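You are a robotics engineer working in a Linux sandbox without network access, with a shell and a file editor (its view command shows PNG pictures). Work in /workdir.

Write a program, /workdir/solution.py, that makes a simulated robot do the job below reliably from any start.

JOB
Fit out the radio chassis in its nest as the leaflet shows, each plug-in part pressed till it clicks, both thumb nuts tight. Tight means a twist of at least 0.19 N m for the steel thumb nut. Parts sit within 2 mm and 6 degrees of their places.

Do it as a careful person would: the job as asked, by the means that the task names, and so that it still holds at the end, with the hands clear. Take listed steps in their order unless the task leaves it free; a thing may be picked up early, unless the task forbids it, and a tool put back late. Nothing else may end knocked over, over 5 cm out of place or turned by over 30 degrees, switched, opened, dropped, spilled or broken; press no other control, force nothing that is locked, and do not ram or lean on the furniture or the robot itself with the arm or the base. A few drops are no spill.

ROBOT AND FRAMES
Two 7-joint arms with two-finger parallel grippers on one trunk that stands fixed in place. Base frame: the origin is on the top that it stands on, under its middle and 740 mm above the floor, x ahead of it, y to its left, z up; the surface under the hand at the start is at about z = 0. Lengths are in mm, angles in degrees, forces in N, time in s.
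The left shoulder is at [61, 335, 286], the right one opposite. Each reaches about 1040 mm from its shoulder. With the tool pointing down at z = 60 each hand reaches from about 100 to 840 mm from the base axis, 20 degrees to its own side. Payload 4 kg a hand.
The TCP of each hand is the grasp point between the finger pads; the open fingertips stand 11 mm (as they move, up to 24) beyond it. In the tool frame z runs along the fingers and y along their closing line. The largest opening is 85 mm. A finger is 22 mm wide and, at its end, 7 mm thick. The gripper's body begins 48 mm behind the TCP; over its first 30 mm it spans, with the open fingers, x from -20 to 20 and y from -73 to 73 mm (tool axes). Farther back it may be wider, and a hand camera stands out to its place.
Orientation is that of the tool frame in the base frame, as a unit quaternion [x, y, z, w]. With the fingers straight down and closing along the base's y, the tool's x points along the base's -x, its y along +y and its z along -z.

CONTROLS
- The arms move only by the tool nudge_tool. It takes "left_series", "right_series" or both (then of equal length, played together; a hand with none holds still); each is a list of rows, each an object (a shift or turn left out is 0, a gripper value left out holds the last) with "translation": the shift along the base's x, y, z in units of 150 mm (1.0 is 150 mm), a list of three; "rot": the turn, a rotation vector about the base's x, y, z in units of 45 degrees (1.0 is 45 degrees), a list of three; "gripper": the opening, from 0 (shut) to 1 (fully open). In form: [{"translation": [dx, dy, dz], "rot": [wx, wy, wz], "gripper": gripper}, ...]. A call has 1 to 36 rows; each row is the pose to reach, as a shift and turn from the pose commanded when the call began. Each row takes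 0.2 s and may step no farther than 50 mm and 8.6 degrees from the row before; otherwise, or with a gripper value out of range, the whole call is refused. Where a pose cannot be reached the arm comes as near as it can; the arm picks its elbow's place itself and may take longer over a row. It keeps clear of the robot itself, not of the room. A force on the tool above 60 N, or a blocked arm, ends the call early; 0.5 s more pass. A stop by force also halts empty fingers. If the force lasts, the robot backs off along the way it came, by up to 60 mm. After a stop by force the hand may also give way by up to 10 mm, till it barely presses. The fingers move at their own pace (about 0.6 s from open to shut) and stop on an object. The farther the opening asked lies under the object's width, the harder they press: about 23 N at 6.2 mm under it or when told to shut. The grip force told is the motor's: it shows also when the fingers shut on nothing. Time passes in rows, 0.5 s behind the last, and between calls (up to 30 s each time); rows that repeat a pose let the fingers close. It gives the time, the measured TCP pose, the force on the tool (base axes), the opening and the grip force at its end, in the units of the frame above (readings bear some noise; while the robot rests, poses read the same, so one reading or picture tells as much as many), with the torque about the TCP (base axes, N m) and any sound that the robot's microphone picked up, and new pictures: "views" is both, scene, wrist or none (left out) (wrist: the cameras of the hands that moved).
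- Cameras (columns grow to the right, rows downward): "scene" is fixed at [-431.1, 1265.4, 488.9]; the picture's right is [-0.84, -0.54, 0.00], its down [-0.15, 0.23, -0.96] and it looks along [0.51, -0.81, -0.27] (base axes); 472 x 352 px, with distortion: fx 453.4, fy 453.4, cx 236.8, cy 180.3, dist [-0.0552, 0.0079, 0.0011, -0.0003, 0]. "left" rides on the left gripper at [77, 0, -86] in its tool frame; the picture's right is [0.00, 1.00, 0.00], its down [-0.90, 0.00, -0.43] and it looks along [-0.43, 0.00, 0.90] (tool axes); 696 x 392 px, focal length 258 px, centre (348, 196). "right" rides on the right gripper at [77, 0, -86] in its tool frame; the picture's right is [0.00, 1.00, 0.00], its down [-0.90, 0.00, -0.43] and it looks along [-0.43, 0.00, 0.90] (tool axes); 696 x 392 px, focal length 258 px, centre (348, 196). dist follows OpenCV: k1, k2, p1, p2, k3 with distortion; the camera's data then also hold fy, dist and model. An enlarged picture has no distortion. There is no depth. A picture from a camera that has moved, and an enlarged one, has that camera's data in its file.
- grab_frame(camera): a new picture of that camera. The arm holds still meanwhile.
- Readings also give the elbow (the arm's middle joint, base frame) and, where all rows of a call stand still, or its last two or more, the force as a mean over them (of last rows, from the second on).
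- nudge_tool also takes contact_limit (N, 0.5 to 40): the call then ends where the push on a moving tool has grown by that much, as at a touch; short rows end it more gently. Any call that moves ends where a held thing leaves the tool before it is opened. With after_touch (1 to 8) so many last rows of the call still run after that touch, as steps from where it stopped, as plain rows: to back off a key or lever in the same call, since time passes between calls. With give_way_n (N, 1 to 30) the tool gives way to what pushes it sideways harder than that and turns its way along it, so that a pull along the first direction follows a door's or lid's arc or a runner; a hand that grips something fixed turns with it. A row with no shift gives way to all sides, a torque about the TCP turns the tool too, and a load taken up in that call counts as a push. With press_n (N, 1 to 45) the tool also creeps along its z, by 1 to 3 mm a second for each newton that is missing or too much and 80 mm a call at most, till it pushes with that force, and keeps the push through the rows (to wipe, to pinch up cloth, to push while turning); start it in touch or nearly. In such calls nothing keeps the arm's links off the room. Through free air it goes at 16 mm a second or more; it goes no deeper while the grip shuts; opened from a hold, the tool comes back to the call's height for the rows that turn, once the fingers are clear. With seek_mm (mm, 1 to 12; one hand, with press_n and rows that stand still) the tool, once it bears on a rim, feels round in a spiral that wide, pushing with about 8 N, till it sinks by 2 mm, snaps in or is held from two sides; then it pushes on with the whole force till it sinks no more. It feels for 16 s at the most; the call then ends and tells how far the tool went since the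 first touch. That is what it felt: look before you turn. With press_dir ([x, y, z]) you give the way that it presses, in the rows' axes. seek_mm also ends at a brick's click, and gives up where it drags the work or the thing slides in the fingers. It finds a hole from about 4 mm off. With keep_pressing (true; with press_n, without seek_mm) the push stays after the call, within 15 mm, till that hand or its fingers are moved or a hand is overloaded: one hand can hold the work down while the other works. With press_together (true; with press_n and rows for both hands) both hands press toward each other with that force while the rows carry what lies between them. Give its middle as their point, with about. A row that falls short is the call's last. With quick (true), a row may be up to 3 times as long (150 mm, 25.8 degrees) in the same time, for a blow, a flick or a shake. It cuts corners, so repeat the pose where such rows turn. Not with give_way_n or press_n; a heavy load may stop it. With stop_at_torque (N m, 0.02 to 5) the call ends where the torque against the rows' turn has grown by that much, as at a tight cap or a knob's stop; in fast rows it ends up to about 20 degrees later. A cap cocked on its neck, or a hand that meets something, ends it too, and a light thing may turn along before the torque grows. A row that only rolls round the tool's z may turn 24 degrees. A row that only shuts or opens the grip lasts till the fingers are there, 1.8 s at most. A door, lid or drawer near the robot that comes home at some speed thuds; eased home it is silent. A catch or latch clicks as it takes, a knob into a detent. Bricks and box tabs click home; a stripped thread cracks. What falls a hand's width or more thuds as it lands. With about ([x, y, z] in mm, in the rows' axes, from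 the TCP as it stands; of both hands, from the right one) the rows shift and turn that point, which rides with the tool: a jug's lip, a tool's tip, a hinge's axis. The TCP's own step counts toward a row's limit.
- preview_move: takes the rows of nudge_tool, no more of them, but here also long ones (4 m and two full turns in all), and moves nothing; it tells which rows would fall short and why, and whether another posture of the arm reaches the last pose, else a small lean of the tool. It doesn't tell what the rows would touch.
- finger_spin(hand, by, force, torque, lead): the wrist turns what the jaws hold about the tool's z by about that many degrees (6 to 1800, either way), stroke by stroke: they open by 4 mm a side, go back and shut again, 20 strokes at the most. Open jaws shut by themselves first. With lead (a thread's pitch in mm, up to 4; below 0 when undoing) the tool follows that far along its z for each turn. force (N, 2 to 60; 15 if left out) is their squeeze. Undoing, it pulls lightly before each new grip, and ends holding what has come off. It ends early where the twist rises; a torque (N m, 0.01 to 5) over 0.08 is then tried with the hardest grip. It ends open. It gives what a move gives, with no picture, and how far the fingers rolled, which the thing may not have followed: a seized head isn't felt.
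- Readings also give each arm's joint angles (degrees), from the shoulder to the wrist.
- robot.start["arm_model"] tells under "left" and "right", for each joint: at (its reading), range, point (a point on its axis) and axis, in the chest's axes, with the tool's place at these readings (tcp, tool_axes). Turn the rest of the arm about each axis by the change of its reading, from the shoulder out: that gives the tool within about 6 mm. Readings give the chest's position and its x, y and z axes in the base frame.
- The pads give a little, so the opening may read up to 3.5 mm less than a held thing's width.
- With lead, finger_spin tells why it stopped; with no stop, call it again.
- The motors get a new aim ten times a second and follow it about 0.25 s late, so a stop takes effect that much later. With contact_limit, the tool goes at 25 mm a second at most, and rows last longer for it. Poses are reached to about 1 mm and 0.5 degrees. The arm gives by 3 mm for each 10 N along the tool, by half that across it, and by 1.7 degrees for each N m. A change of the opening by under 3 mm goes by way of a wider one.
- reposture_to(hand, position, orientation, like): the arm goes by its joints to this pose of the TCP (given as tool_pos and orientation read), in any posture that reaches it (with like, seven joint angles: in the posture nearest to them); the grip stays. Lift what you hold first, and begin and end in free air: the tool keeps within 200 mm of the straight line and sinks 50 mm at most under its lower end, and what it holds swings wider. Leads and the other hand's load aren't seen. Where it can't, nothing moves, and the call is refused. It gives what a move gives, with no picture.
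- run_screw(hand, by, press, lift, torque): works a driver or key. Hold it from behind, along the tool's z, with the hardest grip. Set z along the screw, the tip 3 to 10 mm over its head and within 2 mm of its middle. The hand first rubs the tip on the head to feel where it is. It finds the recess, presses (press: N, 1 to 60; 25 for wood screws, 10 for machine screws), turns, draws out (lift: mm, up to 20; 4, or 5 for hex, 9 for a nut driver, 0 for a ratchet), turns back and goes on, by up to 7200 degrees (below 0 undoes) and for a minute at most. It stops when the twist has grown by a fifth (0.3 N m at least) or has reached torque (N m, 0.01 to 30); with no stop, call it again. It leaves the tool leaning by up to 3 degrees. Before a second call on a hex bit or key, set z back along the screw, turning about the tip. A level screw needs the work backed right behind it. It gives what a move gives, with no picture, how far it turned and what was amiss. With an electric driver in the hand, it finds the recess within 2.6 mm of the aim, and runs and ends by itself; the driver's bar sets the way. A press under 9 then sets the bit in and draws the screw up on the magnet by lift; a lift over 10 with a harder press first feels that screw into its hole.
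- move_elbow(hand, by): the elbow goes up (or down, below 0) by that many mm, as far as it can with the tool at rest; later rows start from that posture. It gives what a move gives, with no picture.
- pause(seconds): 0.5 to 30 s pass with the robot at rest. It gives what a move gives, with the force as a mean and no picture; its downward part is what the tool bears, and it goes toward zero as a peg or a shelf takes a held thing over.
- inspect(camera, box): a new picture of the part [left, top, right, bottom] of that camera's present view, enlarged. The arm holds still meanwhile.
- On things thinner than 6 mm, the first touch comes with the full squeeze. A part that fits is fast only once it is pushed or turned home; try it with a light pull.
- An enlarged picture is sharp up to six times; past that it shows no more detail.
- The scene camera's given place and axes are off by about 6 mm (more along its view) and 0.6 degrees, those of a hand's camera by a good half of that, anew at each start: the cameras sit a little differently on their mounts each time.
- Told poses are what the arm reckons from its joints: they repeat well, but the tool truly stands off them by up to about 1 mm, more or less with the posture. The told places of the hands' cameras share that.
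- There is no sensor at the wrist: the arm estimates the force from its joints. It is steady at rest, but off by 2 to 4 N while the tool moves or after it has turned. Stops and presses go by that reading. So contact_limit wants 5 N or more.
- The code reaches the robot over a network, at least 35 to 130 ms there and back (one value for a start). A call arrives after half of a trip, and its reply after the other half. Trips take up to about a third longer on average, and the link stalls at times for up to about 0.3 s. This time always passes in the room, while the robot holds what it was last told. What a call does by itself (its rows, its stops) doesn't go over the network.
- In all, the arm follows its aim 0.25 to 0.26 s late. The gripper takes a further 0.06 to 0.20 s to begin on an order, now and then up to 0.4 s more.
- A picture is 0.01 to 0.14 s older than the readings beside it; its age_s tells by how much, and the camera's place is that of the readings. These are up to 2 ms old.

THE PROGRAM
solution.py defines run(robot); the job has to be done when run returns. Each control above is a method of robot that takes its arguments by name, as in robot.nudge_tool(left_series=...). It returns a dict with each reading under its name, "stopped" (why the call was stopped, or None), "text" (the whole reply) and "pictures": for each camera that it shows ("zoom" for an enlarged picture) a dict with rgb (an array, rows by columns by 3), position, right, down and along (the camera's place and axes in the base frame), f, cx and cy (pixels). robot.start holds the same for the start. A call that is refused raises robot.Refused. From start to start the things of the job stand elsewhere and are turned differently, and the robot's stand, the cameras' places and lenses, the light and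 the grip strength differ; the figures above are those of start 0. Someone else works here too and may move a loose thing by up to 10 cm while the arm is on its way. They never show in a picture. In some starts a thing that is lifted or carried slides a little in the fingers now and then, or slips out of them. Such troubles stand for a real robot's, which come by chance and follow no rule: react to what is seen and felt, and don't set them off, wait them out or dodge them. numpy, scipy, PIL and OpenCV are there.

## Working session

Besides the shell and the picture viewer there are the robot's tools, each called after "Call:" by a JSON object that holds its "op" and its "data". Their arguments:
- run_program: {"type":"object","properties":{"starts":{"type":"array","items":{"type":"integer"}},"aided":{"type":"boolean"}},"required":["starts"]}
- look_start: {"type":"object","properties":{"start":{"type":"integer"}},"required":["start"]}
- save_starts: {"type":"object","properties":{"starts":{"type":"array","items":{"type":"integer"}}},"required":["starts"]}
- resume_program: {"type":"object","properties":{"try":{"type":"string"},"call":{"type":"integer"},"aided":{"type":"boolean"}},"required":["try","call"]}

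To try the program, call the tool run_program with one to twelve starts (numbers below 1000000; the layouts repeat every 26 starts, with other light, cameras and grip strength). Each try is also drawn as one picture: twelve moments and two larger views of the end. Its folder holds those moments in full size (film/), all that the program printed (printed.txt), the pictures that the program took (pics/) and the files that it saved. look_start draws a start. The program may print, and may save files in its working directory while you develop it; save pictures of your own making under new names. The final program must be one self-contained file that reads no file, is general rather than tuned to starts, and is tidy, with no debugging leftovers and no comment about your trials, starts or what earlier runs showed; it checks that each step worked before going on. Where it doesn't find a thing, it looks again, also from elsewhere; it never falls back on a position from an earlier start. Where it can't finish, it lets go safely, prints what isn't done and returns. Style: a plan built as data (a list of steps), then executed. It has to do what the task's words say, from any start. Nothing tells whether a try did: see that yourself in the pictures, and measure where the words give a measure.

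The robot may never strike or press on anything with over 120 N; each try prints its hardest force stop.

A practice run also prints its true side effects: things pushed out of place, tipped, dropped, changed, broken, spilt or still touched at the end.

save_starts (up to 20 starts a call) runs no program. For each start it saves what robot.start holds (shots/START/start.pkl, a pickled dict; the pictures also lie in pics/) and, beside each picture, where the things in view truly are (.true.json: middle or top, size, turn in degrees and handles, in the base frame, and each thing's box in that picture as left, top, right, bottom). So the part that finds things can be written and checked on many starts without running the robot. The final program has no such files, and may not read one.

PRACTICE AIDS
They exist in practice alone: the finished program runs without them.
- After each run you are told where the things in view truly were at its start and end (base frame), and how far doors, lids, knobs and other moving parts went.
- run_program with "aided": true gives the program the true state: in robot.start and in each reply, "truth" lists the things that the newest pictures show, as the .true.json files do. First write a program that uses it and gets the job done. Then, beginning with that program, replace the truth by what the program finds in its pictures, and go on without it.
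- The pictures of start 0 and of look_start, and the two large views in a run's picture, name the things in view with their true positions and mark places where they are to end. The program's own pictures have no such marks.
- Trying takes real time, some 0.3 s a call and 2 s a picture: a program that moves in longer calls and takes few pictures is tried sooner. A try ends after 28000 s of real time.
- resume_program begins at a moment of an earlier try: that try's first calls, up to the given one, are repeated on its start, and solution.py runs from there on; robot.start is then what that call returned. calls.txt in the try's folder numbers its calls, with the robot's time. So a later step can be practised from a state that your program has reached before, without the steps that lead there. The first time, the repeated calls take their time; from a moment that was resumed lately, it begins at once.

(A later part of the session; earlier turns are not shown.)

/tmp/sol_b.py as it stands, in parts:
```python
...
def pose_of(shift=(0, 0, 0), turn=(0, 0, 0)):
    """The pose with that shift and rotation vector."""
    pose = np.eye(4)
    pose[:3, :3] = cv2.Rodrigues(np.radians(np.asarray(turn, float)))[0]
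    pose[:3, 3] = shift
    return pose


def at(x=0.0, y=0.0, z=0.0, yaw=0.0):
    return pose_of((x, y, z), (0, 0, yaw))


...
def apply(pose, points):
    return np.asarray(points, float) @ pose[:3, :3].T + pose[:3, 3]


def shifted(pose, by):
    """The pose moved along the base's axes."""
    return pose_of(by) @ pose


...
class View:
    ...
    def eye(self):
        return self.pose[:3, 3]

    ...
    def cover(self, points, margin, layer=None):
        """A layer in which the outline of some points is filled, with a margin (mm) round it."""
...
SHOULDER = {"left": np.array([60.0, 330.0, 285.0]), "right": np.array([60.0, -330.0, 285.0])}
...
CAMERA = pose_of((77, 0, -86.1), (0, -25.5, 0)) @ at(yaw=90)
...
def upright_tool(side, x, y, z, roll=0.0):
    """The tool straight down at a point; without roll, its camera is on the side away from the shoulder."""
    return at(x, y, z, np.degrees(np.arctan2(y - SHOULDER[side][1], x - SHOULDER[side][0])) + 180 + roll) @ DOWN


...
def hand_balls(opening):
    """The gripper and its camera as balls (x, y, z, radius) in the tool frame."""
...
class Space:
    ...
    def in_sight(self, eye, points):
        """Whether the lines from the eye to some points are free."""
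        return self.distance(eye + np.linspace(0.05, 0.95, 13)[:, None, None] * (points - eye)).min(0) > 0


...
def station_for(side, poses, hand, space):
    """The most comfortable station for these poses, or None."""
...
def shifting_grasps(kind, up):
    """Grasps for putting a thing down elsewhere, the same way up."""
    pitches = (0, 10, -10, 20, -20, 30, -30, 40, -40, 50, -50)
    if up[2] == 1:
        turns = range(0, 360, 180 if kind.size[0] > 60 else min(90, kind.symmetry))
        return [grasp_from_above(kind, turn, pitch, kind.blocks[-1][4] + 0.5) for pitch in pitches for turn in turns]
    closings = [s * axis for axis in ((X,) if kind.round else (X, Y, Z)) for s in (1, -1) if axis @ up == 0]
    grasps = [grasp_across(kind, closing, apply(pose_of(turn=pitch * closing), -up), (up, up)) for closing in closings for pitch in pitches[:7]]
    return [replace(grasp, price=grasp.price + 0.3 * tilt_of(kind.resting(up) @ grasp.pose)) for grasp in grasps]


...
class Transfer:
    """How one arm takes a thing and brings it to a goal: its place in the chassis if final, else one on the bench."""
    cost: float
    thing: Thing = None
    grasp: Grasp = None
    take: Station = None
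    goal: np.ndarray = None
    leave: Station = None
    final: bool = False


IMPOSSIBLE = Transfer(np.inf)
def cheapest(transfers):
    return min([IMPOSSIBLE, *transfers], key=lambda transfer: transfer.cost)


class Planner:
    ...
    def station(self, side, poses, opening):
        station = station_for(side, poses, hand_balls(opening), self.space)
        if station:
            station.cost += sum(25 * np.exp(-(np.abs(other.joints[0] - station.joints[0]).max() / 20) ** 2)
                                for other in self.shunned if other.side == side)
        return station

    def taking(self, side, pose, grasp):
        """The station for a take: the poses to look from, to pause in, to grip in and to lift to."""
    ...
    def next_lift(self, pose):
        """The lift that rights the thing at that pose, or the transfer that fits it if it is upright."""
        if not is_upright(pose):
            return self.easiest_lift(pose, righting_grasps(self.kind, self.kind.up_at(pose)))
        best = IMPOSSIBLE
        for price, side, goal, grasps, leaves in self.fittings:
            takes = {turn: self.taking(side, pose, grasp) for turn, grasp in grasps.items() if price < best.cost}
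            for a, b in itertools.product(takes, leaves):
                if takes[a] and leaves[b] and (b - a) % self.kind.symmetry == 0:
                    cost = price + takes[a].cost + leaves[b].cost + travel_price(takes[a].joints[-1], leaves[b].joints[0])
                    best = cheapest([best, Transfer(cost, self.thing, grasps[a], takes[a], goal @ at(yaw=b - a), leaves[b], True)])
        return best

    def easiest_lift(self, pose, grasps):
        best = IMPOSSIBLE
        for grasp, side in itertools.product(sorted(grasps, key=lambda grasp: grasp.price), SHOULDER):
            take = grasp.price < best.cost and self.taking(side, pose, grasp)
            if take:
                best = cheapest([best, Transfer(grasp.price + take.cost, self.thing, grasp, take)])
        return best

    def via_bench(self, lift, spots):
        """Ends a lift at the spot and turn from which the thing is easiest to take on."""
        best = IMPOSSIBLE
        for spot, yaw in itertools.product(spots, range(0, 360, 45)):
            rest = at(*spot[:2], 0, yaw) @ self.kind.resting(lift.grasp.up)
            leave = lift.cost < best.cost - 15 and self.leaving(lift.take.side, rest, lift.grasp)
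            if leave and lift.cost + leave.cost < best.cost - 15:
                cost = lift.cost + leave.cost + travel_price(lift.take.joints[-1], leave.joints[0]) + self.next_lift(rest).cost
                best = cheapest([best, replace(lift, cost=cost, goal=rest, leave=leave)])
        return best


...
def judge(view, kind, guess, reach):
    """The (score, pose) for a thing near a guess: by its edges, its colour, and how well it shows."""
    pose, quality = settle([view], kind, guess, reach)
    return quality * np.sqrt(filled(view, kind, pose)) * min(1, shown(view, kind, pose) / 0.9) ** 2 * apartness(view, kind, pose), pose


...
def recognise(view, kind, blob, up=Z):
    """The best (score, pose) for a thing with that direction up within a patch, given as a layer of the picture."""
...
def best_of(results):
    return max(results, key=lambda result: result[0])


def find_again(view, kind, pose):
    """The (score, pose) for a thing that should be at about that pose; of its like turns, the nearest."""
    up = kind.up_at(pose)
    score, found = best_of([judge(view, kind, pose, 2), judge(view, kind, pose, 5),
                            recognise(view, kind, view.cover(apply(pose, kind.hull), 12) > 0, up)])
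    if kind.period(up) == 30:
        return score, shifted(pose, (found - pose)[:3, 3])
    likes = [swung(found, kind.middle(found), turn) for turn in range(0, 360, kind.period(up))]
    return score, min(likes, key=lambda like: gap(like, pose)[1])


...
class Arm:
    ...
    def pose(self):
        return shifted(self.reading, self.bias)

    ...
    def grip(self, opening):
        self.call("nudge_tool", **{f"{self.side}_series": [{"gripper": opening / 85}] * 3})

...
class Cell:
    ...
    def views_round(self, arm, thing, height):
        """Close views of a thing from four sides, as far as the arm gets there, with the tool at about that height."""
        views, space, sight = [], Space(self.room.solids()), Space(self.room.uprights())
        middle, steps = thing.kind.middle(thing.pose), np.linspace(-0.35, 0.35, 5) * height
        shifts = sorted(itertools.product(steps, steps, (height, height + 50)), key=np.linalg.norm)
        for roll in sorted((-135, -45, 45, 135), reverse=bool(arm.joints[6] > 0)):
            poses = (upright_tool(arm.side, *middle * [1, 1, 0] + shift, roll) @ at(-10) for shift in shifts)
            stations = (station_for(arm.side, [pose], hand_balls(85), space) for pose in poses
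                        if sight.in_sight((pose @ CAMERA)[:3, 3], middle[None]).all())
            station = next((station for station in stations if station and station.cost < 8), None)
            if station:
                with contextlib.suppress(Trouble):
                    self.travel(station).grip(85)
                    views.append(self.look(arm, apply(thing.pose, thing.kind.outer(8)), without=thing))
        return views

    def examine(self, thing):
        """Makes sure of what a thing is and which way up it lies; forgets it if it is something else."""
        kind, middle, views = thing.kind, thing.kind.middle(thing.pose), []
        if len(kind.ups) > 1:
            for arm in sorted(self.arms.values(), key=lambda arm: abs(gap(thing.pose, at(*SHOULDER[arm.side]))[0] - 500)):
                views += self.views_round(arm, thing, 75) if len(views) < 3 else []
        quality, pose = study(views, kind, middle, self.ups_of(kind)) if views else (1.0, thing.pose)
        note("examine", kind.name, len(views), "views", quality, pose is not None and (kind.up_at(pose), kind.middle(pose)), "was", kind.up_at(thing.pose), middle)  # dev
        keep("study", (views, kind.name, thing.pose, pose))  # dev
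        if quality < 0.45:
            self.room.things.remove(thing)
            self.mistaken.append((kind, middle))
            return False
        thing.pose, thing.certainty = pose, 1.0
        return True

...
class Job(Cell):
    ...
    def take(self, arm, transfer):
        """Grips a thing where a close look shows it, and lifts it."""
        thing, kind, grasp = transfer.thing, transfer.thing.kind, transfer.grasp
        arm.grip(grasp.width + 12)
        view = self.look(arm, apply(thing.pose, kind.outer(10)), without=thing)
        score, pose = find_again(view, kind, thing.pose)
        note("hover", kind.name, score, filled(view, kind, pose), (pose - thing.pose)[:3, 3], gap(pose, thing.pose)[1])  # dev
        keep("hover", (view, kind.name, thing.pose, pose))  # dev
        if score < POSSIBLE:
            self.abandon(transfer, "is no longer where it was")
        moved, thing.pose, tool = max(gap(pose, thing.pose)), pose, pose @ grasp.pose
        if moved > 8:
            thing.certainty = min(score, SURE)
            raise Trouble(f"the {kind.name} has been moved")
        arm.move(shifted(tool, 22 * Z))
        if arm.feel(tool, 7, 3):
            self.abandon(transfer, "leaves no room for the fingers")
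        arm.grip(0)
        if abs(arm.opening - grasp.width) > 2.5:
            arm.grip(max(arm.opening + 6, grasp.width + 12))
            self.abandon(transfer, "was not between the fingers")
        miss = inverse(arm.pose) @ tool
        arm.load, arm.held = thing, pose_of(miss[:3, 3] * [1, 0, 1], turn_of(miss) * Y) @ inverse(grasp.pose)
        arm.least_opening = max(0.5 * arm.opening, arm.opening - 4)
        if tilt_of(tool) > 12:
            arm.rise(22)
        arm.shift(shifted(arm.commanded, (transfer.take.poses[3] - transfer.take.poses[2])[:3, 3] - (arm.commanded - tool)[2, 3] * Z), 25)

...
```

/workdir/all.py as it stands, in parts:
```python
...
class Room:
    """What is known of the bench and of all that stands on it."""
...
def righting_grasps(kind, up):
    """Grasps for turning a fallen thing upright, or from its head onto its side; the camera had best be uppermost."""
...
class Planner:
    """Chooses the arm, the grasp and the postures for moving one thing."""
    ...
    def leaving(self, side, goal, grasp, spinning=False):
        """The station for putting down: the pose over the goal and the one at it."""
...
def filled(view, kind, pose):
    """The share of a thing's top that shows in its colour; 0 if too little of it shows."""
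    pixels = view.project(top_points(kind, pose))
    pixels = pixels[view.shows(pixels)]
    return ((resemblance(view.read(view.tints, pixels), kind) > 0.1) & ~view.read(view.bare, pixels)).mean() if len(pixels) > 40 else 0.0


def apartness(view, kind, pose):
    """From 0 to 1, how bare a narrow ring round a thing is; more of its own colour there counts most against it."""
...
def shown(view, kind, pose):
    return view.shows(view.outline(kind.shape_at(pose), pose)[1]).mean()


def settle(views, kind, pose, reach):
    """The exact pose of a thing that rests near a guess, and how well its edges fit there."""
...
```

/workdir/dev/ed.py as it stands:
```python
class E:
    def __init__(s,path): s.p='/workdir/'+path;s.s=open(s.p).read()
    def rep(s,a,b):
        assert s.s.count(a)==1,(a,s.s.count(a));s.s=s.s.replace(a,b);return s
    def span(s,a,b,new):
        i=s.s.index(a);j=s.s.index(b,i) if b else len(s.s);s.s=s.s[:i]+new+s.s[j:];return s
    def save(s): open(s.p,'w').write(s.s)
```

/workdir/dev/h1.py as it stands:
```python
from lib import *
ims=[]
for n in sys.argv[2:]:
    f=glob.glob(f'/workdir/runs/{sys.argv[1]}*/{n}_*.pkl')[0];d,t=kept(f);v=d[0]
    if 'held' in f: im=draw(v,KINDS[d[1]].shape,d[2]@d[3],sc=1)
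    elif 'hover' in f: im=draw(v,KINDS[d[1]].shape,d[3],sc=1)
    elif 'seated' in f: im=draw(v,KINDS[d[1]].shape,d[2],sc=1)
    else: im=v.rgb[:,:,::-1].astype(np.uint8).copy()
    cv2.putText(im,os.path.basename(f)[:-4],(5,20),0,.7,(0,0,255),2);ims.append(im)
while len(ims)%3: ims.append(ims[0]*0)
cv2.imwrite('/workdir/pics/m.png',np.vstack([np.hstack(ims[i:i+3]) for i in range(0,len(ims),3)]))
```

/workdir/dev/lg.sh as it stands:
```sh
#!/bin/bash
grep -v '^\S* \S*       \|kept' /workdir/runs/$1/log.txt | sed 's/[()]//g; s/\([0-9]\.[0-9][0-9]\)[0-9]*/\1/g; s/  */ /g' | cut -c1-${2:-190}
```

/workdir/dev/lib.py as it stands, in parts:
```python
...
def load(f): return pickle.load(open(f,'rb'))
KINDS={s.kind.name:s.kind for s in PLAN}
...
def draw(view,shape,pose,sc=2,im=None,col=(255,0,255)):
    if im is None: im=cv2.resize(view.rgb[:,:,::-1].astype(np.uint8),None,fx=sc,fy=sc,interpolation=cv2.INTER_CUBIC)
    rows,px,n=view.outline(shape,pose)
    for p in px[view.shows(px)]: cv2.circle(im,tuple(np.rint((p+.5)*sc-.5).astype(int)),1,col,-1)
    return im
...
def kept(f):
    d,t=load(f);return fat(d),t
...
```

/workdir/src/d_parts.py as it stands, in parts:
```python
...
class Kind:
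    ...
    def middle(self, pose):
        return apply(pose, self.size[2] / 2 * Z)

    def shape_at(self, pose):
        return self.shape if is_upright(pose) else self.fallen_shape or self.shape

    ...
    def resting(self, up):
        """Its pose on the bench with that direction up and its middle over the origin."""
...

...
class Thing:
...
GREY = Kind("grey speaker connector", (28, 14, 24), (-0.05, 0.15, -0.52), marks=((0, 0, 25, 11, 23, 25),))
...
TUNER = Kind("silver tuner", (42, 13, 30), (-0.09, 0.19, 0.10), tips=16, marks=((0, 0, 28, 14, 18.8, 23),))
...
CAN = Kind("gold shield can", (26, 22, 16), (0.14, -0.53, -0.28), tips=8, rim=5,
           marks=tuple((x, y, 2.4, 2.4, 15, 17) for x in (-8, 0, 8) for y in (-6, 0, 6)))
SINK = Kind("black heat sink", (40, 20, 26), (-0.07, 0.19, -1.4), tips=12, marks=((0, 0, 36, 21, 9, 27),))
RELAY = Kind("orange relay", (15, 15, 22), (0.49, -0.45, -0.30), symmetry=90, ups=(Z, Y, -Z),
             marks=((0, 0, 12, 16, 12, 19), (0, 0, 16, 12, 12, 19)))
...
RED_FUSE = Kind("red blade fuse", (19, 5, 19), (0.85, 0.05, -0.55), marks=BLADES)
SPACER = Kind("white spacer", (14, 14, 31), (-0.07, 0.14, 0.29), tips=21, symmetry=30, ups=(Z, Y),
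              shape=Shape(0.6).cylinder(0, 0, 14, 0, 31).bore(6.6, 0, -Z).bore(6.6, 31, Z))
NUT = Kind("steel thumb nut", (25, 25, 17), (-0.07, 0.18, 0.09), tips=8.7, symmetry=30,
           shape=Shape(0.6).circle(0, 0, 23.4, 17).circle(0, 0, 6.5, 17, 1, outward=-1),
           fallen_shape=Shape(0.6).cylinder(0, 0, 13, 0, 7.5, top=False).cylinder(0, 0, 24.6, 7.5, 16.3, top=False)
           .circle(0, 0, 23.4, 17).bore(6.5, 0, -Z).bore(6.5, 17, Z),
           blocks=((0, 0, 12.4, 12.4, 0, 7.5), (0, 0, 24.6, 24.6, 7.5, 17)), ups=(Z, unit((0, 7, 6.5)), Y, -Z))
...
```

```bash
cd /workdir && for s in 104 106 107 108 113 114 120 125 126 129; do echo "== $s"; grep -E "TROUBLE" runs/025_start$s/log.txt | sed 's/^\[[0-9]* #[0-9]*\] TROUBLE//' | cut -c1-90 | sort | uniq -c; done; grep -B8 "was not between" runs/025_start114/log.txt | grep -E "hover |nudge|TROUBLE|STEP" | grep -v kept | cut -c1-170 | head -24; grep -B9 "was not between" runs/025_start113/log.txt | cut -c1-170 | head -12
```

```text
== 104
      6  the hold-down bridge does not lie right down
== 106
      3  the hold-down bridge does not lie right down
== 107
     14  the hand did not reach its place: None
== 108
      3  the black heat sink does not go into its socket
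      2  the hand did not reach its place: None
      6  the robot refused a move: it found no way there; nothing moved
      3  the yellow phone connector does not go into its socket
      1  the yellow phone connector is no longer where it was
      9  there is no free way for the arm
== 113
      2  the black heat sink does not go into its socket
      2  the blue wireless module does not click into its socket
      1  the brown power connector was not between the fingers
      2  the hand did not reach its place: None
      5  the hold-down bridge does not go over the studs
== 114
      3  the hold-down bridge does not go over the studs
      1  the steel thumb nut is no longer where it was
      4  the steel thumb nut was not between the fingers
      1  the yellow phone connector does not go into its socket
      1  the yellow phone connector is no longer where it was
      1  there is no free way for the arm
== 120
      1  the green blade fuse slipped out of the fingers
      4  the hand did not reach its place: None
      1  the orange relay does not go into its socket
      1  the orange relay slipped out of the fingers
      8  there is no free way for the arm
== 125
      6  the hand did not reach its place: None
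      1  the silver tuner does not go into its socket
      1  the yellow phone connector does not go into its socket
== 126
      1  the gold shield can is no longer where it was
      2  the hold-down bridge does not lie right down
== 129
      1  the hand did not reach its place: None
     15  there is no free way for the arm
[1319 #758]       r nudge [0 0 0] g=37 lim=None -> [341.8, 4.8, 109.0] w 36.8 F [0.5, 1.3, -2.7] 
[1319 #759] hover steel thumb nut 0.751517173219245 0.8641975308641975 [0.77 1.32 0.  ] 0.0
[1320 #760]       r nudge [  0.73   1.3  -53.02] g=-1 lim=None -> [342.4, 6.3, 55.9] w 36.8 F [1.4, 0.4, -2.2] 
[1323 #761]       r nudge [  0.   0. -22.] g=-1 lim=7 -> [342.3, 6.2, 33.6] w 36.8 F [-1.0, -0.8, 0.5] 
[1324 #762]       r nudge [0 0 0] g=0 lim=None -> [342.3, 6.2, 33.6] w 0.0 F [-1.3, -0.5, 0.0] 
[1326 #763]       r nudge [0 0 0] g=37 lim=None -> [342.4, 6.2, 34.7] w 36.8 F [-0.9, 0.5, 1.0] 
[1326 #763] TROUBLE the steel thumb nut was not between the fingers
[1598 #815]       l nudge [0 0 0] g=37 lim=None -> [215.7, -463.9, 101.2] w 36.3 F [-0.4, 1.1, -0.7] 
[1598 #816] hover steel thumb nut 0.7340662776172234 0.8518518518518519 [-0.84 -0.78  0.  ] 0.0
[1600 #817]       l nudge [ -0.82 -38.28 -42.98] g=-1 lim=None -> [214.8, -502.3, 57.3] w 36.3 F [0.8, 1.5, -0.7] 
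[1602 #818]       l nudge [  0.   0. -22.] g=-1 lim=7 -> [215.0, -502.2, 35.8] w 36.3 F [-0.2, -1.0, 1.1] 
[1603 #819]       l nudge [0 0 0] g=0 lim=None -> [215.3, -502.2, 36.2] w 0.0 F [-1.1, -0.6, 0.7] 
[1605 #820]       l nudge [0 0 0] g=37 lim=None -> [215.3, -502.2, 36.1] w 36.8 F [-1.1, -0.6, 0.8] 
[1605 #820] TROUBLE the steel thumb nut was not between the fingers
[1647 #839]       l nudge [0 0 0] g=37 lim=None -> [211.9, -484.2, 101.2] w 36.8 F [-2.0, -1.0, 1.4] 
[1647 #840] hover steel thumb nut 0.7122842943730054 0.8395061728395061 [-2.11  0.46  0.  ] 0.0
[1648 #841]       l nudge [ -2.21 -37.1  -42.93] g=-1 lim=None -> [209.1, -520.9, 57.7] w 36.8 F [-1.5, -0.9, 2.3] 
[1651 #842]       l nudge [  0.   0. -22.] g=-1 lim=7 -> [210.3, -520.8, 35.7] w 36.8 F [1.0, 0.4, -1.2] 
[1652 #843]       l nudge [0 0 0] g=0 lim=None -> [210.3, -520.8, 35.6] w 0.0 F [-0.6, -0.1, -2.0] 
[1654 #844]       l nudge [0 0 0] g=37 lim=None -> [210.3, -520.8, 35.6] w 36.8 F [-0.6, -0.1, -1.7] 
[1654 #844] TROUBLE the steel thumb nut was not between the fingers
[1690 #862]       l nudge [0 0 0] g=37 lim=None -> [212.7, -485.8, 92.9] w 36.8 F [0.3, 1.3, -2.0] 
[1690 #863] hover steel thumb nut 0.7262755662113493 0.8518518518518519 [-2.52  0.44  0.  ] 0.0
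[1692 #864]       l nudge [ -2.49 -47.8  -35.45] g=-1 lim=None -> [210.0, -533.9, 57.2] w 36.8 F [0.6, 1.3, -2.2] 
[192 #96]       r repos [30 24  0 59  0 97 30] -> [476.5, -90.6, 400.0] w 85.2 F [-3.0, 2.1, -3.8] [28 24 -3 60  1 97 29] 
[195 #97]       r repos [66 63  0 37  0 80 30] -> [340.3, 294.7, 109.0] w 85.2 F [-1.8, 1.8, -0.9] [65 63 -2 38  2 79 29] 
[197 #98]       r nudge [0 0 0] g=26 lim=None -> [340.1, 294.8, 109.2] w 26.4 F [-1.5, 2.5, -0.7] 
[197 #99] hover brown power connector 0.8337129220220151 0.9012345679012346 [2.44 0.1  0.  ] 0.07042131748098712
[197 #99]    kept 032_hover
[198 #100]       r nudge [  2.41   0.12 -52.99] g=-1 lim=None -> [342.4, 293.9, 56.1] w 26.4 F [-1.1, 2.3, -1.9] 
[201 #101]       r nudge [  0.   0. -22.] g=-1 lim=7 -> [342.6, 294.0, 33.7] w 26.4 F [-3.3, 1.0, 1.3] 
[202 #102]       r nudge [0 0 0] g=0 lim=None -> [342.6, 294.0, 33.7] w 0.0 F [-2.6, 1.1, 1.2] 
[204 #103]       r nudge [0 0 0] g=26 lim=None -> [342.6, 294.0, 33.7] w 25.9 F [-2.9, 1.6, 1.0] 
[204 #103] TROUBLE the brown power connector was not between the fingers
```

```bash
cd /workdir && grep -A1 "hover steel" runs/025_start114/log.txt | grep kept | tr '\n' ' '; grep -E "STEP.*nut|examine|TROUBLE" runs/025_start114/log.txt | tail -22 | cut -c1-180; grep -A14 "brown power connector was not" runs/025_start113/log.txt | grep -E "identify|examine" | head -3 | cut -c1-160;  grep "STEP brown" runs/025_start113/log.txt; cd dev; python3 h1.py 025_start114 $(grep -A1 "hover steel" ../runs/025_start114/log.txt | grep kept | sed 's/.*kept //; s/_hover//' | head -6)
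```

```text
[1285 #740]    kept 132_hover [1319 #759]    kept 135_hover [1368 #787]    kept 139_hover [1598 #816]    kept 145_hover [1647 #840]    kept 151_hover [1690 #863]    kept 157_hover [1779 #904]    kept 165_hover [1816 #921]    kept 169_hover [1854 #940]    kept 172_hover [1139 #646] TROUBLE the hold-down bridge does not go over the studs
[1215 #698] TROUBLE the hold-down bridge does not go over the studs
[1274 #737] examine steel thumb nut 1 views 0.6896974840210857 (([0., 0., 1.]), ([ 215.89, -513.25,    8.5 ])) was [0. 0. 1.] [ 218.57 -514.61    8.5 ]
[1274 #737] STEP first thumb nut tight left pitch 10 10 cost 28 final False [ 134.57 -252.53    0.  ] [0. 0. 1.]
[1305 #753] STEP first thumb nut tight right pitch 0 0 cost 2 final True [341.88   5.59   0.  ] [0. 0. 1.]
[1326 #763] TROUBLE the steel thumb nut was not between the fingers
[1361 #784] examine steel thumb nut 4 views 0.7065649825690157 (([0., 0., 1.]), ([354.31, -54.59,   8.5 ])) was [0. 0. 1.] [355.21 -52.88   8.5 ]
[1361 #784] STEP first thumb nut tight right pitch 0 0 cost 1 final True [354.31 -54.59   0.  ] [0. 0. 1.]
[1583 #811] STEP second thumb nut tight left pitch 30 30 cost 36 final False [ 215.89 -513.25    0.  ] [0. 0. 1.]
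[1605 #820] TROUBLE the steel thumb nut was not between the fingers
[1625 #834] examine steel thumb nut 0 views 1.0 (([0., 0., 1.]), ([ 212.01, -533.33,    8.5 ])) was [0. 0. 1.] [ 212.01 -533.33    8.5 ]
[1625 #834] STEP second thumb nut tight left pitch 30 30 cost 40 final False [ 212.01 -533.33    0.  ] [0. 0. 1.]
[1654 #844] TROUBLE the steel thumb nut was not between the fingers
[1675 #858] examine steel thumb nut 0 views 1.0 (([0., 0., 1.]), ([ 212.76, -549.7 ,    8.5 ])) was [0. 0. 1.] [ 212.76 -549.7     8.5 ]
[1675 #858] STEP second thumb nut tight left pitch 40 40 cost 44 final False [ 212.76 -549.7     0.  ] [0. 0. 1.]
[1698 #867] TROUBLE the steel thumb nut was not between the fingers
[1760 #899] examine steel thumb nut 0 views 1.0 (([0., 0., 1.]), ([ 216.68, -561.14,    8.5 ])) was [0. 0. 1.] [ 216.68 -561.14    8.5 ]
[1760 #899] STEP second thumb nut tight left pitch 40 40 cost 53 final False [ 216.68 -561.14    0.  ] [0. 0. 1.]
[1779 #904] TROUBLE the steel thumb nut is no longer where it was
[1793 #915] examine steel thumb nut 0 views 1.0 (([0., 0., 1.]), ([ 215.1 , -560.94,    8.5 ])) was [0. 0. 1.] [ 215.1  -560.94    8.5 ]
[1793 #915] STEP second thumb nut tight left pitch 40 40 cost 48 final False [ 215.1  -560.94    0.  ] [0. 0. 1.]
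[1841 #935] STEP second thumb nut tight right pitch 0 0 cost 2 final True [341.88   5.59   0.  ] [0. 0. 1.]
[221 #113] identify [363.23 234.41  10.  ] [('brown po', (0.79)), ('brown po', (0.78)), ('orange r', (0.3)), ('brown po', (0.21))]
[221 #114] identify [446.91 440.42  10.  ] [('grey spe', (0.04))]
[180 #93] STEP brown power connector into its socket right pitch 0 0 cost 5 final True [339.99 294.92   0.  ] [0. 0. 1.]
[256 #126] STEP brown power connector into its socket left pitch 0 0 cost 2 final True [363.44 231.41   0.  ] [0. 0. 1.]
```

View /workdir/pics/m.png

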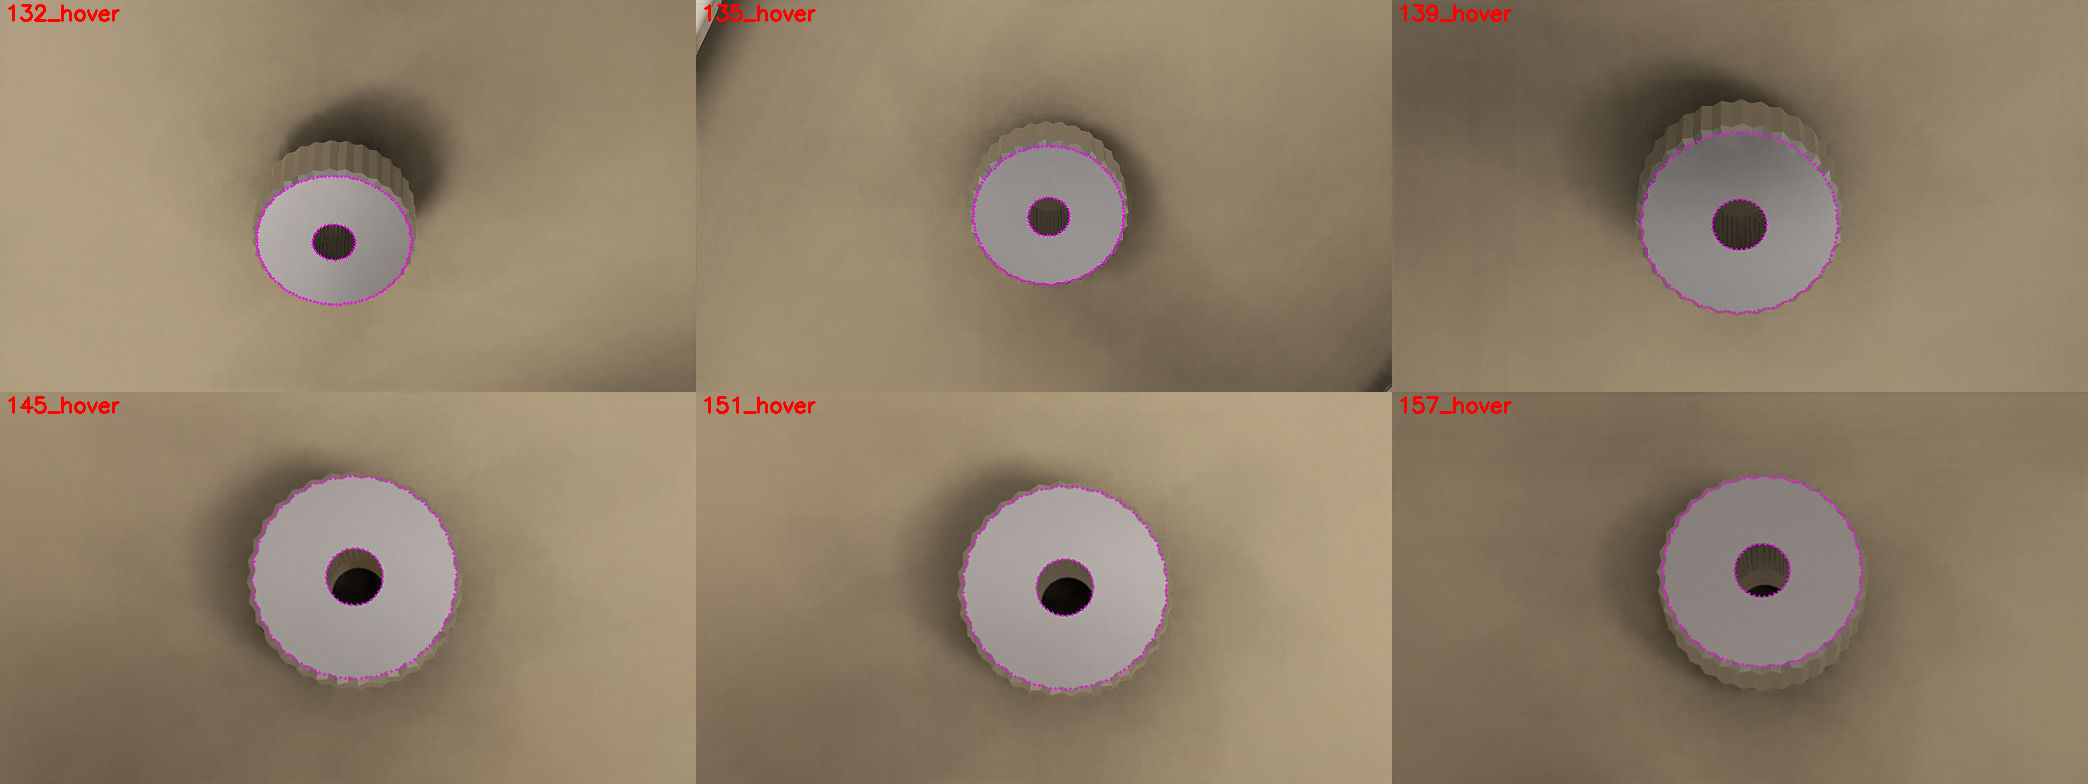

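```bash
cd /workdir && for s in 108 114 126; do grep -B3 "no longer" runs/025_start$s/log.txt | grep -E "hover" | cut -c1-150; done; cat > dev/h2.py <<'EOF'
from lib import *
ims=[]
for n in sys.argv[1:]:
    f=glob.glob(f'/workdir/runs/{n}_*.pkl')[0];d,t=kept(f);v=d[0];k=KINDS[d[1]]
    im=draw(v,k.shape_at(d[3]),d[3],sc=1);im=draw(v,k.shape_at(d[2]),d[2],sc=1,im=im,col=(0,255,0));im[v.hidden>0]//=2
    print(n,d[1],k.middle(d[2]),[(x['centre'],x['tilt']) for x in t or [] if x['name']==d[1]],'q',settle([v],k,d[3],1)[1],'filled',filled(v,k,d[3]),'shown',shown(v,k,d[3]),'apart',apartness(v,k,d[3]))
    cv2.putText(im,n,(5,20),0,.7,(0,0,255),2);ims.append(im)
while len(ims)%2: ims.append(ims[0]*0)
cv2.imwrite('/workdir/pics/m.png',np.vstack([np.hstack(ims[i:i+2]) for i in range(0,len(ims),2)]))
EOF
cd dev; python3 h2.py $(for s in 108 114 126; do grep -B2 "no longer" ../runs/025_start$s/log.txt | grep "kept.*hover" | sed "s/.*kept /025_start$s\//; s/_hover//"; done)
```

```text
[726 #396] hover yellow phone connector 0.0 0.0 [0. 0. 0.] 1.2065372369389994e-19
[726 #396]    kept 070_hover
[488 #264] hover yellow phone connector 0.0 0.0 [0. 0. 0.] 6.568085426243634e-18
[488 #264]    kept 066_hover
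[1779 #904] hover steel thumb nut 0.09731539051550099 0.8888888888888888 [-4.05  1.02  0.  ] 0.0
[1779 #904]    kept 165_hover
[337 #190] hover gold shield can 0.2201215987895456 0.07407407407407407 [ 3.23 -0.63  0.  ] 0.42397453016304076
[337 #190]    kept 052_hover
025_start108/070 yellow phone connector [342.32  38.48  12.  ] [([342.0, 15.0, 12.0], 0)] q 0.0 filled 0.0 shown 1.0 apart 1.0
025_start114/066 yellow phone connector [175.2  342.62  12.  ] [([288.0, 404.0, 12.0], 0)] q 0.0 filled 0.0 shown 1.0 apart 1.0
025_start114/165 steel thumb nut [ 216.68 -561.14    8.5 ] [([213.0, -560.0, 9.0], 0)] q 0.736665049903075 filled 0.8888888888888888 shown 1.0 apart 0.1385988090643045
025_start126/052 gold shield can [ 375.87 -147.73    8.  ] [([380.0, -148.0, 8.0], 0)] q 0.8637869288310706 filled 0.07407407407407407 shown 1.0 apart 0.9973086929218624
```

View /workdir/pics/m.png

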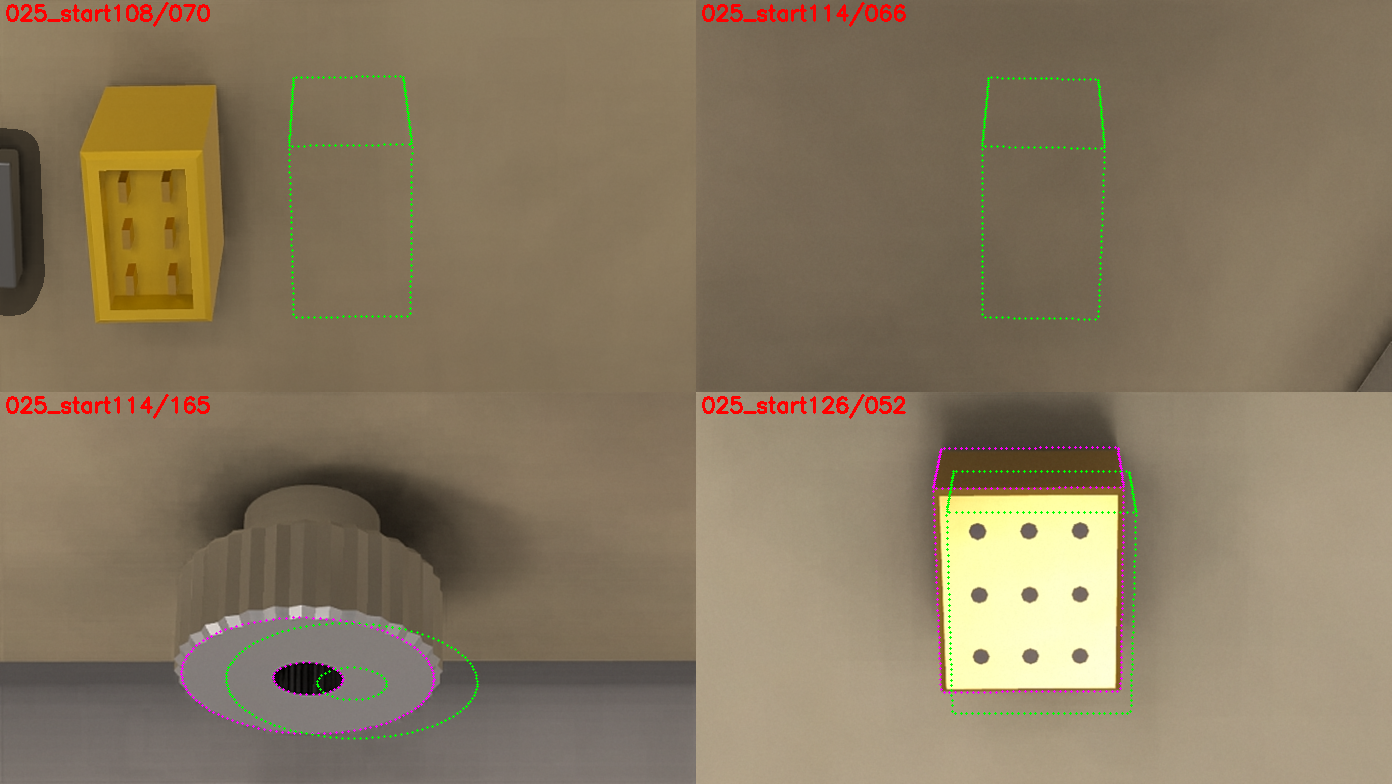

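```bash
cd /workdir && python3 - <<'EOF'
import sys; sys.path.insert(0,'dev')
from ed import E
e=E('src/g_sight.py')
e.rep('''    score, found = best_of([judge(view, kind, pose, 2), judge(view, kind, pose, 5),
                            recognise(view, kind, view.cover(apply(pose, kind.hull), 12) > 0, up)])
''','''    results = [recognise(view, kind, view.cover(apply(pose, kind.hull), 12) > 0, up)]
    for reach in (2, 5):
        near, quality = settle([view], kind, pose, reach)
        results += [judge(view, kind, pose, reach), (0.7 * quality ** 2 * shown(view, kind, near), near)]
    score, found = best_of(results)
''').save()
e=E('src/f_ways.py')
e.rep("kind.blocks[-1][4] + 0.5) for pitch","kind.rim if kind.size[0] > 60 else 0.5) for pitch")
e.rep('''    thing: Thing = None
    grasp: Grasp = None
''','''    thing: Thing = None
    start: np.ndarray = None
    grasp: Grasp = None
''')
e.rep("Transfer(cost, self.thing, grasps[a],","Transfer(cost, self.thing, pose, grasps[a],")
e.span("    def easiest_lift(","    def via_bench",'''    def easiest_lift(self, pose, grasps):
        best = IMPOSSIBLE
        likes = [pose @ at(yaw=turn) for turn in range(0, 360, self.kind.symmetry)] if pose[2, 2] < -0.9 else [pose]
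        for grasp, side, like in itertools.product(sorted(grasps, key=lambda grasp: grasp.price), SHOULDER, likes):
            take = grasp.price < best.cost and self.taking(side, like, grasp)
            if take:
                best = cheapest([best, Transfer(grasp.price + take.cost, self.thing, like, grasp, take)])
        return best

''').save()
e=E('src/j_job.py')
e.rep("        arm.grip(grasp.width + 12)\n        view =","        thing.pose = transfer.start\n        arm.grip(grasp.width + 12)\n        view =").save()
e=E('src/i_cell.py')
e.span("        shifts = sorted(itertools.product(steps","            if station:\n                with",'''        shifts = sorted(itertools.product(steps, steps, (height, height + 50)), key=np.linalg.norm)
        leans = [pose_of(turn=lean * at(yaw=yaw)[:3, 0]) for lean in (15, 30) for yaw in range(0, 360, 45)]
        options = [(np.eye(4), shift) for shift in shifts] + [(lean, shift) for lean in leans for shift in shifts[:3]]
        for roll in sorted((-135, -45, 45, 135), reverse=bool(arm.joints[6] > 0)):
            poses = (at(*middle) @ lean @ shifted(upright_tool(arm.side, *middle * [1, 1, 0] + shift, roll) @ at(-10), -middle)
                     for lean, shift in options)
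            stations = (station_for(arm.side, [pose], hand_balls(85), space) for pose in poses
                        if sight.in_sight((pose @ CAMERA)[:3, 3], middle[None]).all())
            station = next((station for station in stations if station and station.cost < 10), None)
''')
e.rep("if quality < 0.45:","if quality < 0.4:").save()
EOF
./build.sh plain_run; cp solution.py /tmp/sol_b.py; cd dev; (FALL=1 SRC=/tmp/sol_b.py python3 blind.py 025_start106 025_start113 025_start105 & FALL=2 SRC=/tmp/sol_b.py python3 blind.py 025_start120 025_start114 025_start104; wait) 2>&1 | cut -c1-200
```

```text
== 025_start106
Stopped: it takes too many moves. Not done: grey speaker connector into its socket; yellow phone connector into its socket; silver tuner into its socket; blue wireless module into its socket; gold shi
robot time 456.65497559515467 real 26 cpu 26
not in place: ['grey speaker connector into its socket', 'yellow phone connector into its socket', 'silver tuner into its socket', 'blue wireless module into its socket', 'gold shield can into its soc
== 025_start113
Stopped: it takes too many moves. Not done: yellow phone connector into its socket; silver tuner into its socket; blue wireless module into its socket; gold shield can into its socket; black heat sink
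robot time 647.2402954315739 real 35 cpu 60
not in place: ['yellow phone connector into its socket', 'silver tuner into its socket', 'blue wireless module into its socket', 'gold shield can into its socket', 'black heat sink into its socket', '
== 025_start105
Stopped: it takes too many moves. Not done: brown power connector into its socket; grey speaker connector into its socket; yellow phone connector into its socket; silver tuner into its socket; blue wi
robot time 392.0596230346449 real 20 cpu 80
not in place: ['brown power connector into its socket', 'grey speaker connector into its socket', 'yellow phone connector into its socket', 'silver tuner into its socket', 'blue wireless module into i
== 025_start120
Stopped: it takes too many moves. Not done: silver tuner into its socket; blue wireless module into its socket; gold shield can into its socket; black heat sink into its socket; orange relay into its 
robot time 738.4377251856049 real 37 cpu 36
not in place: ['silver tuner into its socket', 'blue wireless module into its socket', 'gold shield can into its socket', 'black heat sink into its socket', 'orange relay into its socket', 'orange rel
== 025_start114
Stopped: it takes too many moves. Not done: blue wireless module into its socket; gold shield can into its socket; black heat sink into its socket; orange relay into its socket; orange relay into its 
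robot time 832.248845621029 real 41 cpu 77
not in place: ['blue wireless module into its socket', 'gold shield can into its socket', 'black heat sink into its socket', 'orange relay into its socket', 'orange relay into its socket', 'green blad
== 025_start104
Stopped: it takes too many moves. Not done: silver tuner into its socket; blue wireless module into its socket; gold shield can into its socket; black heat sink into its socket; orange relay into its 
robot time 767.3572376187242 real 36 cpu 115
not in place: ['silver tuner into its socket', 'blue wireless module into its socket', 'gold shield can into its socket', 'black heat sink into its socket', 'orange relay into its socket', 'orange rel
```

```bash
cd /workdir && grep -E "STEP|TROUBLE|set down" /tmp/blind_025_start106/log.txt | cut -c1-150 | head -16;  grep -E "STEP|TROUBLE" /tmp/blind_025_start120/log.txt | cut -c1-150 | tail -19 | head -9
```

```text
[0 #0] STEP board onto the studs, red ring over the red pin right pitch 8 8 cost 9 final True [292.95 382.21  12.55] [0. 0. 1.]
[43 #16] STEP brown power connector into its socket right pitch 45 45 cost 9 final False [172.78 485.76   7.  ] [0. 1. 0.]
[79 #30] set down -0.02278482651736269
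[82 #32] STEP brown power connector into its socket right pitch 0 0 cost 2 final True [300.  10.   0.] [0. 0. 1.]
[115 #46] STEP grey speaker connector into its socket left pitch 10 10 cost 40 final False [141.96 577.61  14.  ] [1. 0. 0.]
[155 #59] set down -4.618527782440651e-14
[157 #61] STEP grey speaker connector into its socket left pitch 0 0 cost 31 final False [312.  10.  14.] [1. 0. 0.]
[178 #72] set down 0.0
[181 #74] STEP grey speaker connector into its socket left pitch 0 0 cost 30 final False [312.  10.  14.] [1. 0. 0.]
[201 #85] set down 0.0
[204 #87] STEP grey speaker connector into its socket left pitch 0 0 cost 30 final False [312.  10.  14.] [1. 0. 0.]
[223 #98] set down 0.0
[226 #100] STEP grey speaker connector into its socket left pitch 0 0 cost 30 final False [312.  10.  14.] [1. 0. 0.]
[246 #111] set down 0.0
[249 #113] STEP grey speaker connector into its socket left pitch 0 0 cost 30 final False [312.  10.  14.] [1. 0. 0.]
[269 #124] set down 0.0
[172 #63] STEP grey speaker connector into its socket right pitch 45 45 cost 20 final False [ 64.86 135.11   7.  ] [0. 1. 0.]
[245 #83] STEP grey speaker connector into its socket right pitch 0 0 cost 3 final True [ 428.6  -102.96    0.  ] [0. 0. 1.]
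[279 #97] STEP yellow phone connector into its socket right pitch 0 0 cost 36 final False [203.1  165.62   7.  ] [0. 1. 0.]
[320 #110] STEP yellow phone connector into its socket right pitch 36 54 cost 26 final False [428.6  -90.96   7.  ] [0. 1. 0.]
[369 #125] STEP yellow phone connector into its socket right pitch 0 0 cost 3 final True [ 428.6  -102.96    0.  ] [0. 0. 1.]
[404 #139] STEP silver tuner into its socket right pitch 0 0 cost 37 final False [ 577.13 -290.42   21.  ] [1. 0. 0.]
[442 #152] STEP silver tuner into its socket right pitch 0 0 cost 32 final False [ 446.56 -272.64   21.  ] [1. 0. 0.]
[465 #165] STEP silver tuner into its socket right pitch 0 0 cost 32 final False [ 446.56 -272.64   21.  ] [1. 0. 0.]
[487 #178] STEP silver tuner into its socket right pitch 0 0 cost 32 final False [ 446.56 -272.64   21.  ] [1. 0. 0.]
```

```bash
cd /workdir/dev && cat > b4.py <<'EOF'
from lib import *
r=load(glob.glob('/workdir/runs/025_start106/*room.pkl')[0])[0];room=Room(r[0],r[1]);room.things=[Thing(KINDS[n],p) for n,p in r[2]]
for k in (GREY,TUNER,CAN,SINK,RED_FUSE,RELAY,NUT,SPACER):
  th=next(t for t in room.things if t.kind is k)
  for up in k.ups[1:]:
    th.pose=at(312,10,0,0)@k.resting(up);P=Planner(room,th,[],{s:np.zeros(7) for s in SHOULDER});out=[]
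    for g in righting_grasps(k,up):
        t=[P.taking(s,at(312,10,0,y)@k.resting(up),g) for s in SHOULDER for y in(0,90,180,270)];l=[P.leaving(s,at(312,10,0,y)@k.resting(g.up),g) for s in SHOULDER for y in (0,90,180,270)]
        out.append((round(g.price),min([round(x.cost) for x in t if x],default=None),min([round(x.cost) for x in l if x],default=None)))
    print(k.name[:10],up,' '.join(f'{a}/{b}/{c}' for a,b,c in out).replace('None','-'))
EOF
python3 b4.py
```

```text
grey speak [0. 1. 0.] 7/3/- 19/2/19 5/3/- 17/2/5 3/7/0 15/-/1 4/-/0 16/-/0 5/32/0 17/-/0
grey speak [1. 0. 0.] 7/3/- 19/2/17 5/3/- 17/2/4 3/7/0 15/-/1 3/-/0 15/-/0 5/-/0 17/-/0
grey speak [-0. -0. -1.] 7/3/- 19/2/17 6/3/- 18/2/4 4/7/0 16/-/1 3/-/0 15/-/0 5/34/0 17/-/0
silver tun [0. 1. 0.] 8/3/- 20/2/15 6/3/- 18/2/5 4/7/0 16/-/0 4/-/0 16/-/0 6/-/0 18/-/0
silver tun [1. 0. 0.] 8/3/- 20/2/- 6/3/- 18/2/- 4/-/2 16/11/2 4/-/2 16/-/2 6/-/2 18/-/2
silver tun [-0. -0. -1.] 8/3/- 20/2/16 6/3/- 18/2/4 4/8/0 16/-/1 4/-/0 16/-/0 6/-/0 18/-/0
gold shiel [0. 1. 0.] 7/3/- 19/2/- 5/3/- 17/2/- 3/-/0 15/-/1 3/-/0 15/-/0 5/-/0 17/-/0
gold shiel [1. 0. 0.] 7/3/- 19/2/- 5/3/- 17/2/- 3/-/0 15/-/1 3/-/0 15/-/0 5/-/0 17/-/0
gold shiel [-0. -0. -1.] 7/3/- 19/2/- 5/3/- 17/2/- 3/-/0 15/-/1 3/-/0 15/-/0 5/-/0 17/-/0
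black heat [0. 1. 0.] 7/3/- 19/2/21 5/3/- 17/2/7 3/7/0 15/-/1 3/-/0 15/-/0 5/-/0 17/-/0
black heat [1. 0. 0.] 8/3/- 20/2/- 6/3/- 18/2/- 4/-/3 16/12/3 4/-/3 16/-/3 6/-/3 18/-/3
black heat [-0. -0. -1.] 7/3/- 19/2/20 5/3/- 17/2/7 3/7/0 15/-/1 3/-/0 15/-/0 5/32/0 17/-/0
red blade  [0. 1. 0.] 22/3/- 34/2/- 23/3/- 35/2/- 10/-/4 22/-/5 9/-/4 21/-/4 10/-/4 22/-/4
red blade  [1. 0. 0.] 7/-/- 19/-/- 5/-/- 17/-/- 3/-/- 15/-/- 3/-/- 15/-/- 5/-/- 17/-/-
red blade  [-0. -0. -1.] 12/3/- 24/2/- 11/3/- 23/3/- 10/-/7 22/-/8 21/-/7 33/-/7 20/-/8 32/-/8
orange rel [0. 1. 0.] 7/5/- 19/4/- 5/6/- 17/4/- 3/-/- 15/-/- 3/-/- 15/-/- 5/-/- 17/-/-
orange rel [-0. -0. -1.] 7/4/- 19/3/- 5/4/- 17/3/- 3/-/- 15/-/- 3/-/- 15/-/- 5/-/- 17/-/-
steel thum [0.   0.73 0.68] 6/2/0 18/2/0 4/2/0 16/2/0 2/3/0 14/2/0 2/3/0 14/2/0 4/3/0 16/2/0
steel thum [0. 1. 0.] 6/3/- 18/2/- 4/3/- 16/2/- 2/-/0 14/-/1 2/-/0 14/-/0 4/-/0 16/-/0
steel thum [-0. -0. -1.] 8/3/- 20/2/- 7/3/- 19/2/- 5/-/0 17/-/2 3/-/0 15/-/0 4/-/0 16/-/0
white spac [0. 1. 0.] 7/10/- 19/9/- 6/11/- 18/9/- 4/-/- 16/-/- 4/-/- 16/-/- 5/-/- 17/-/-
```

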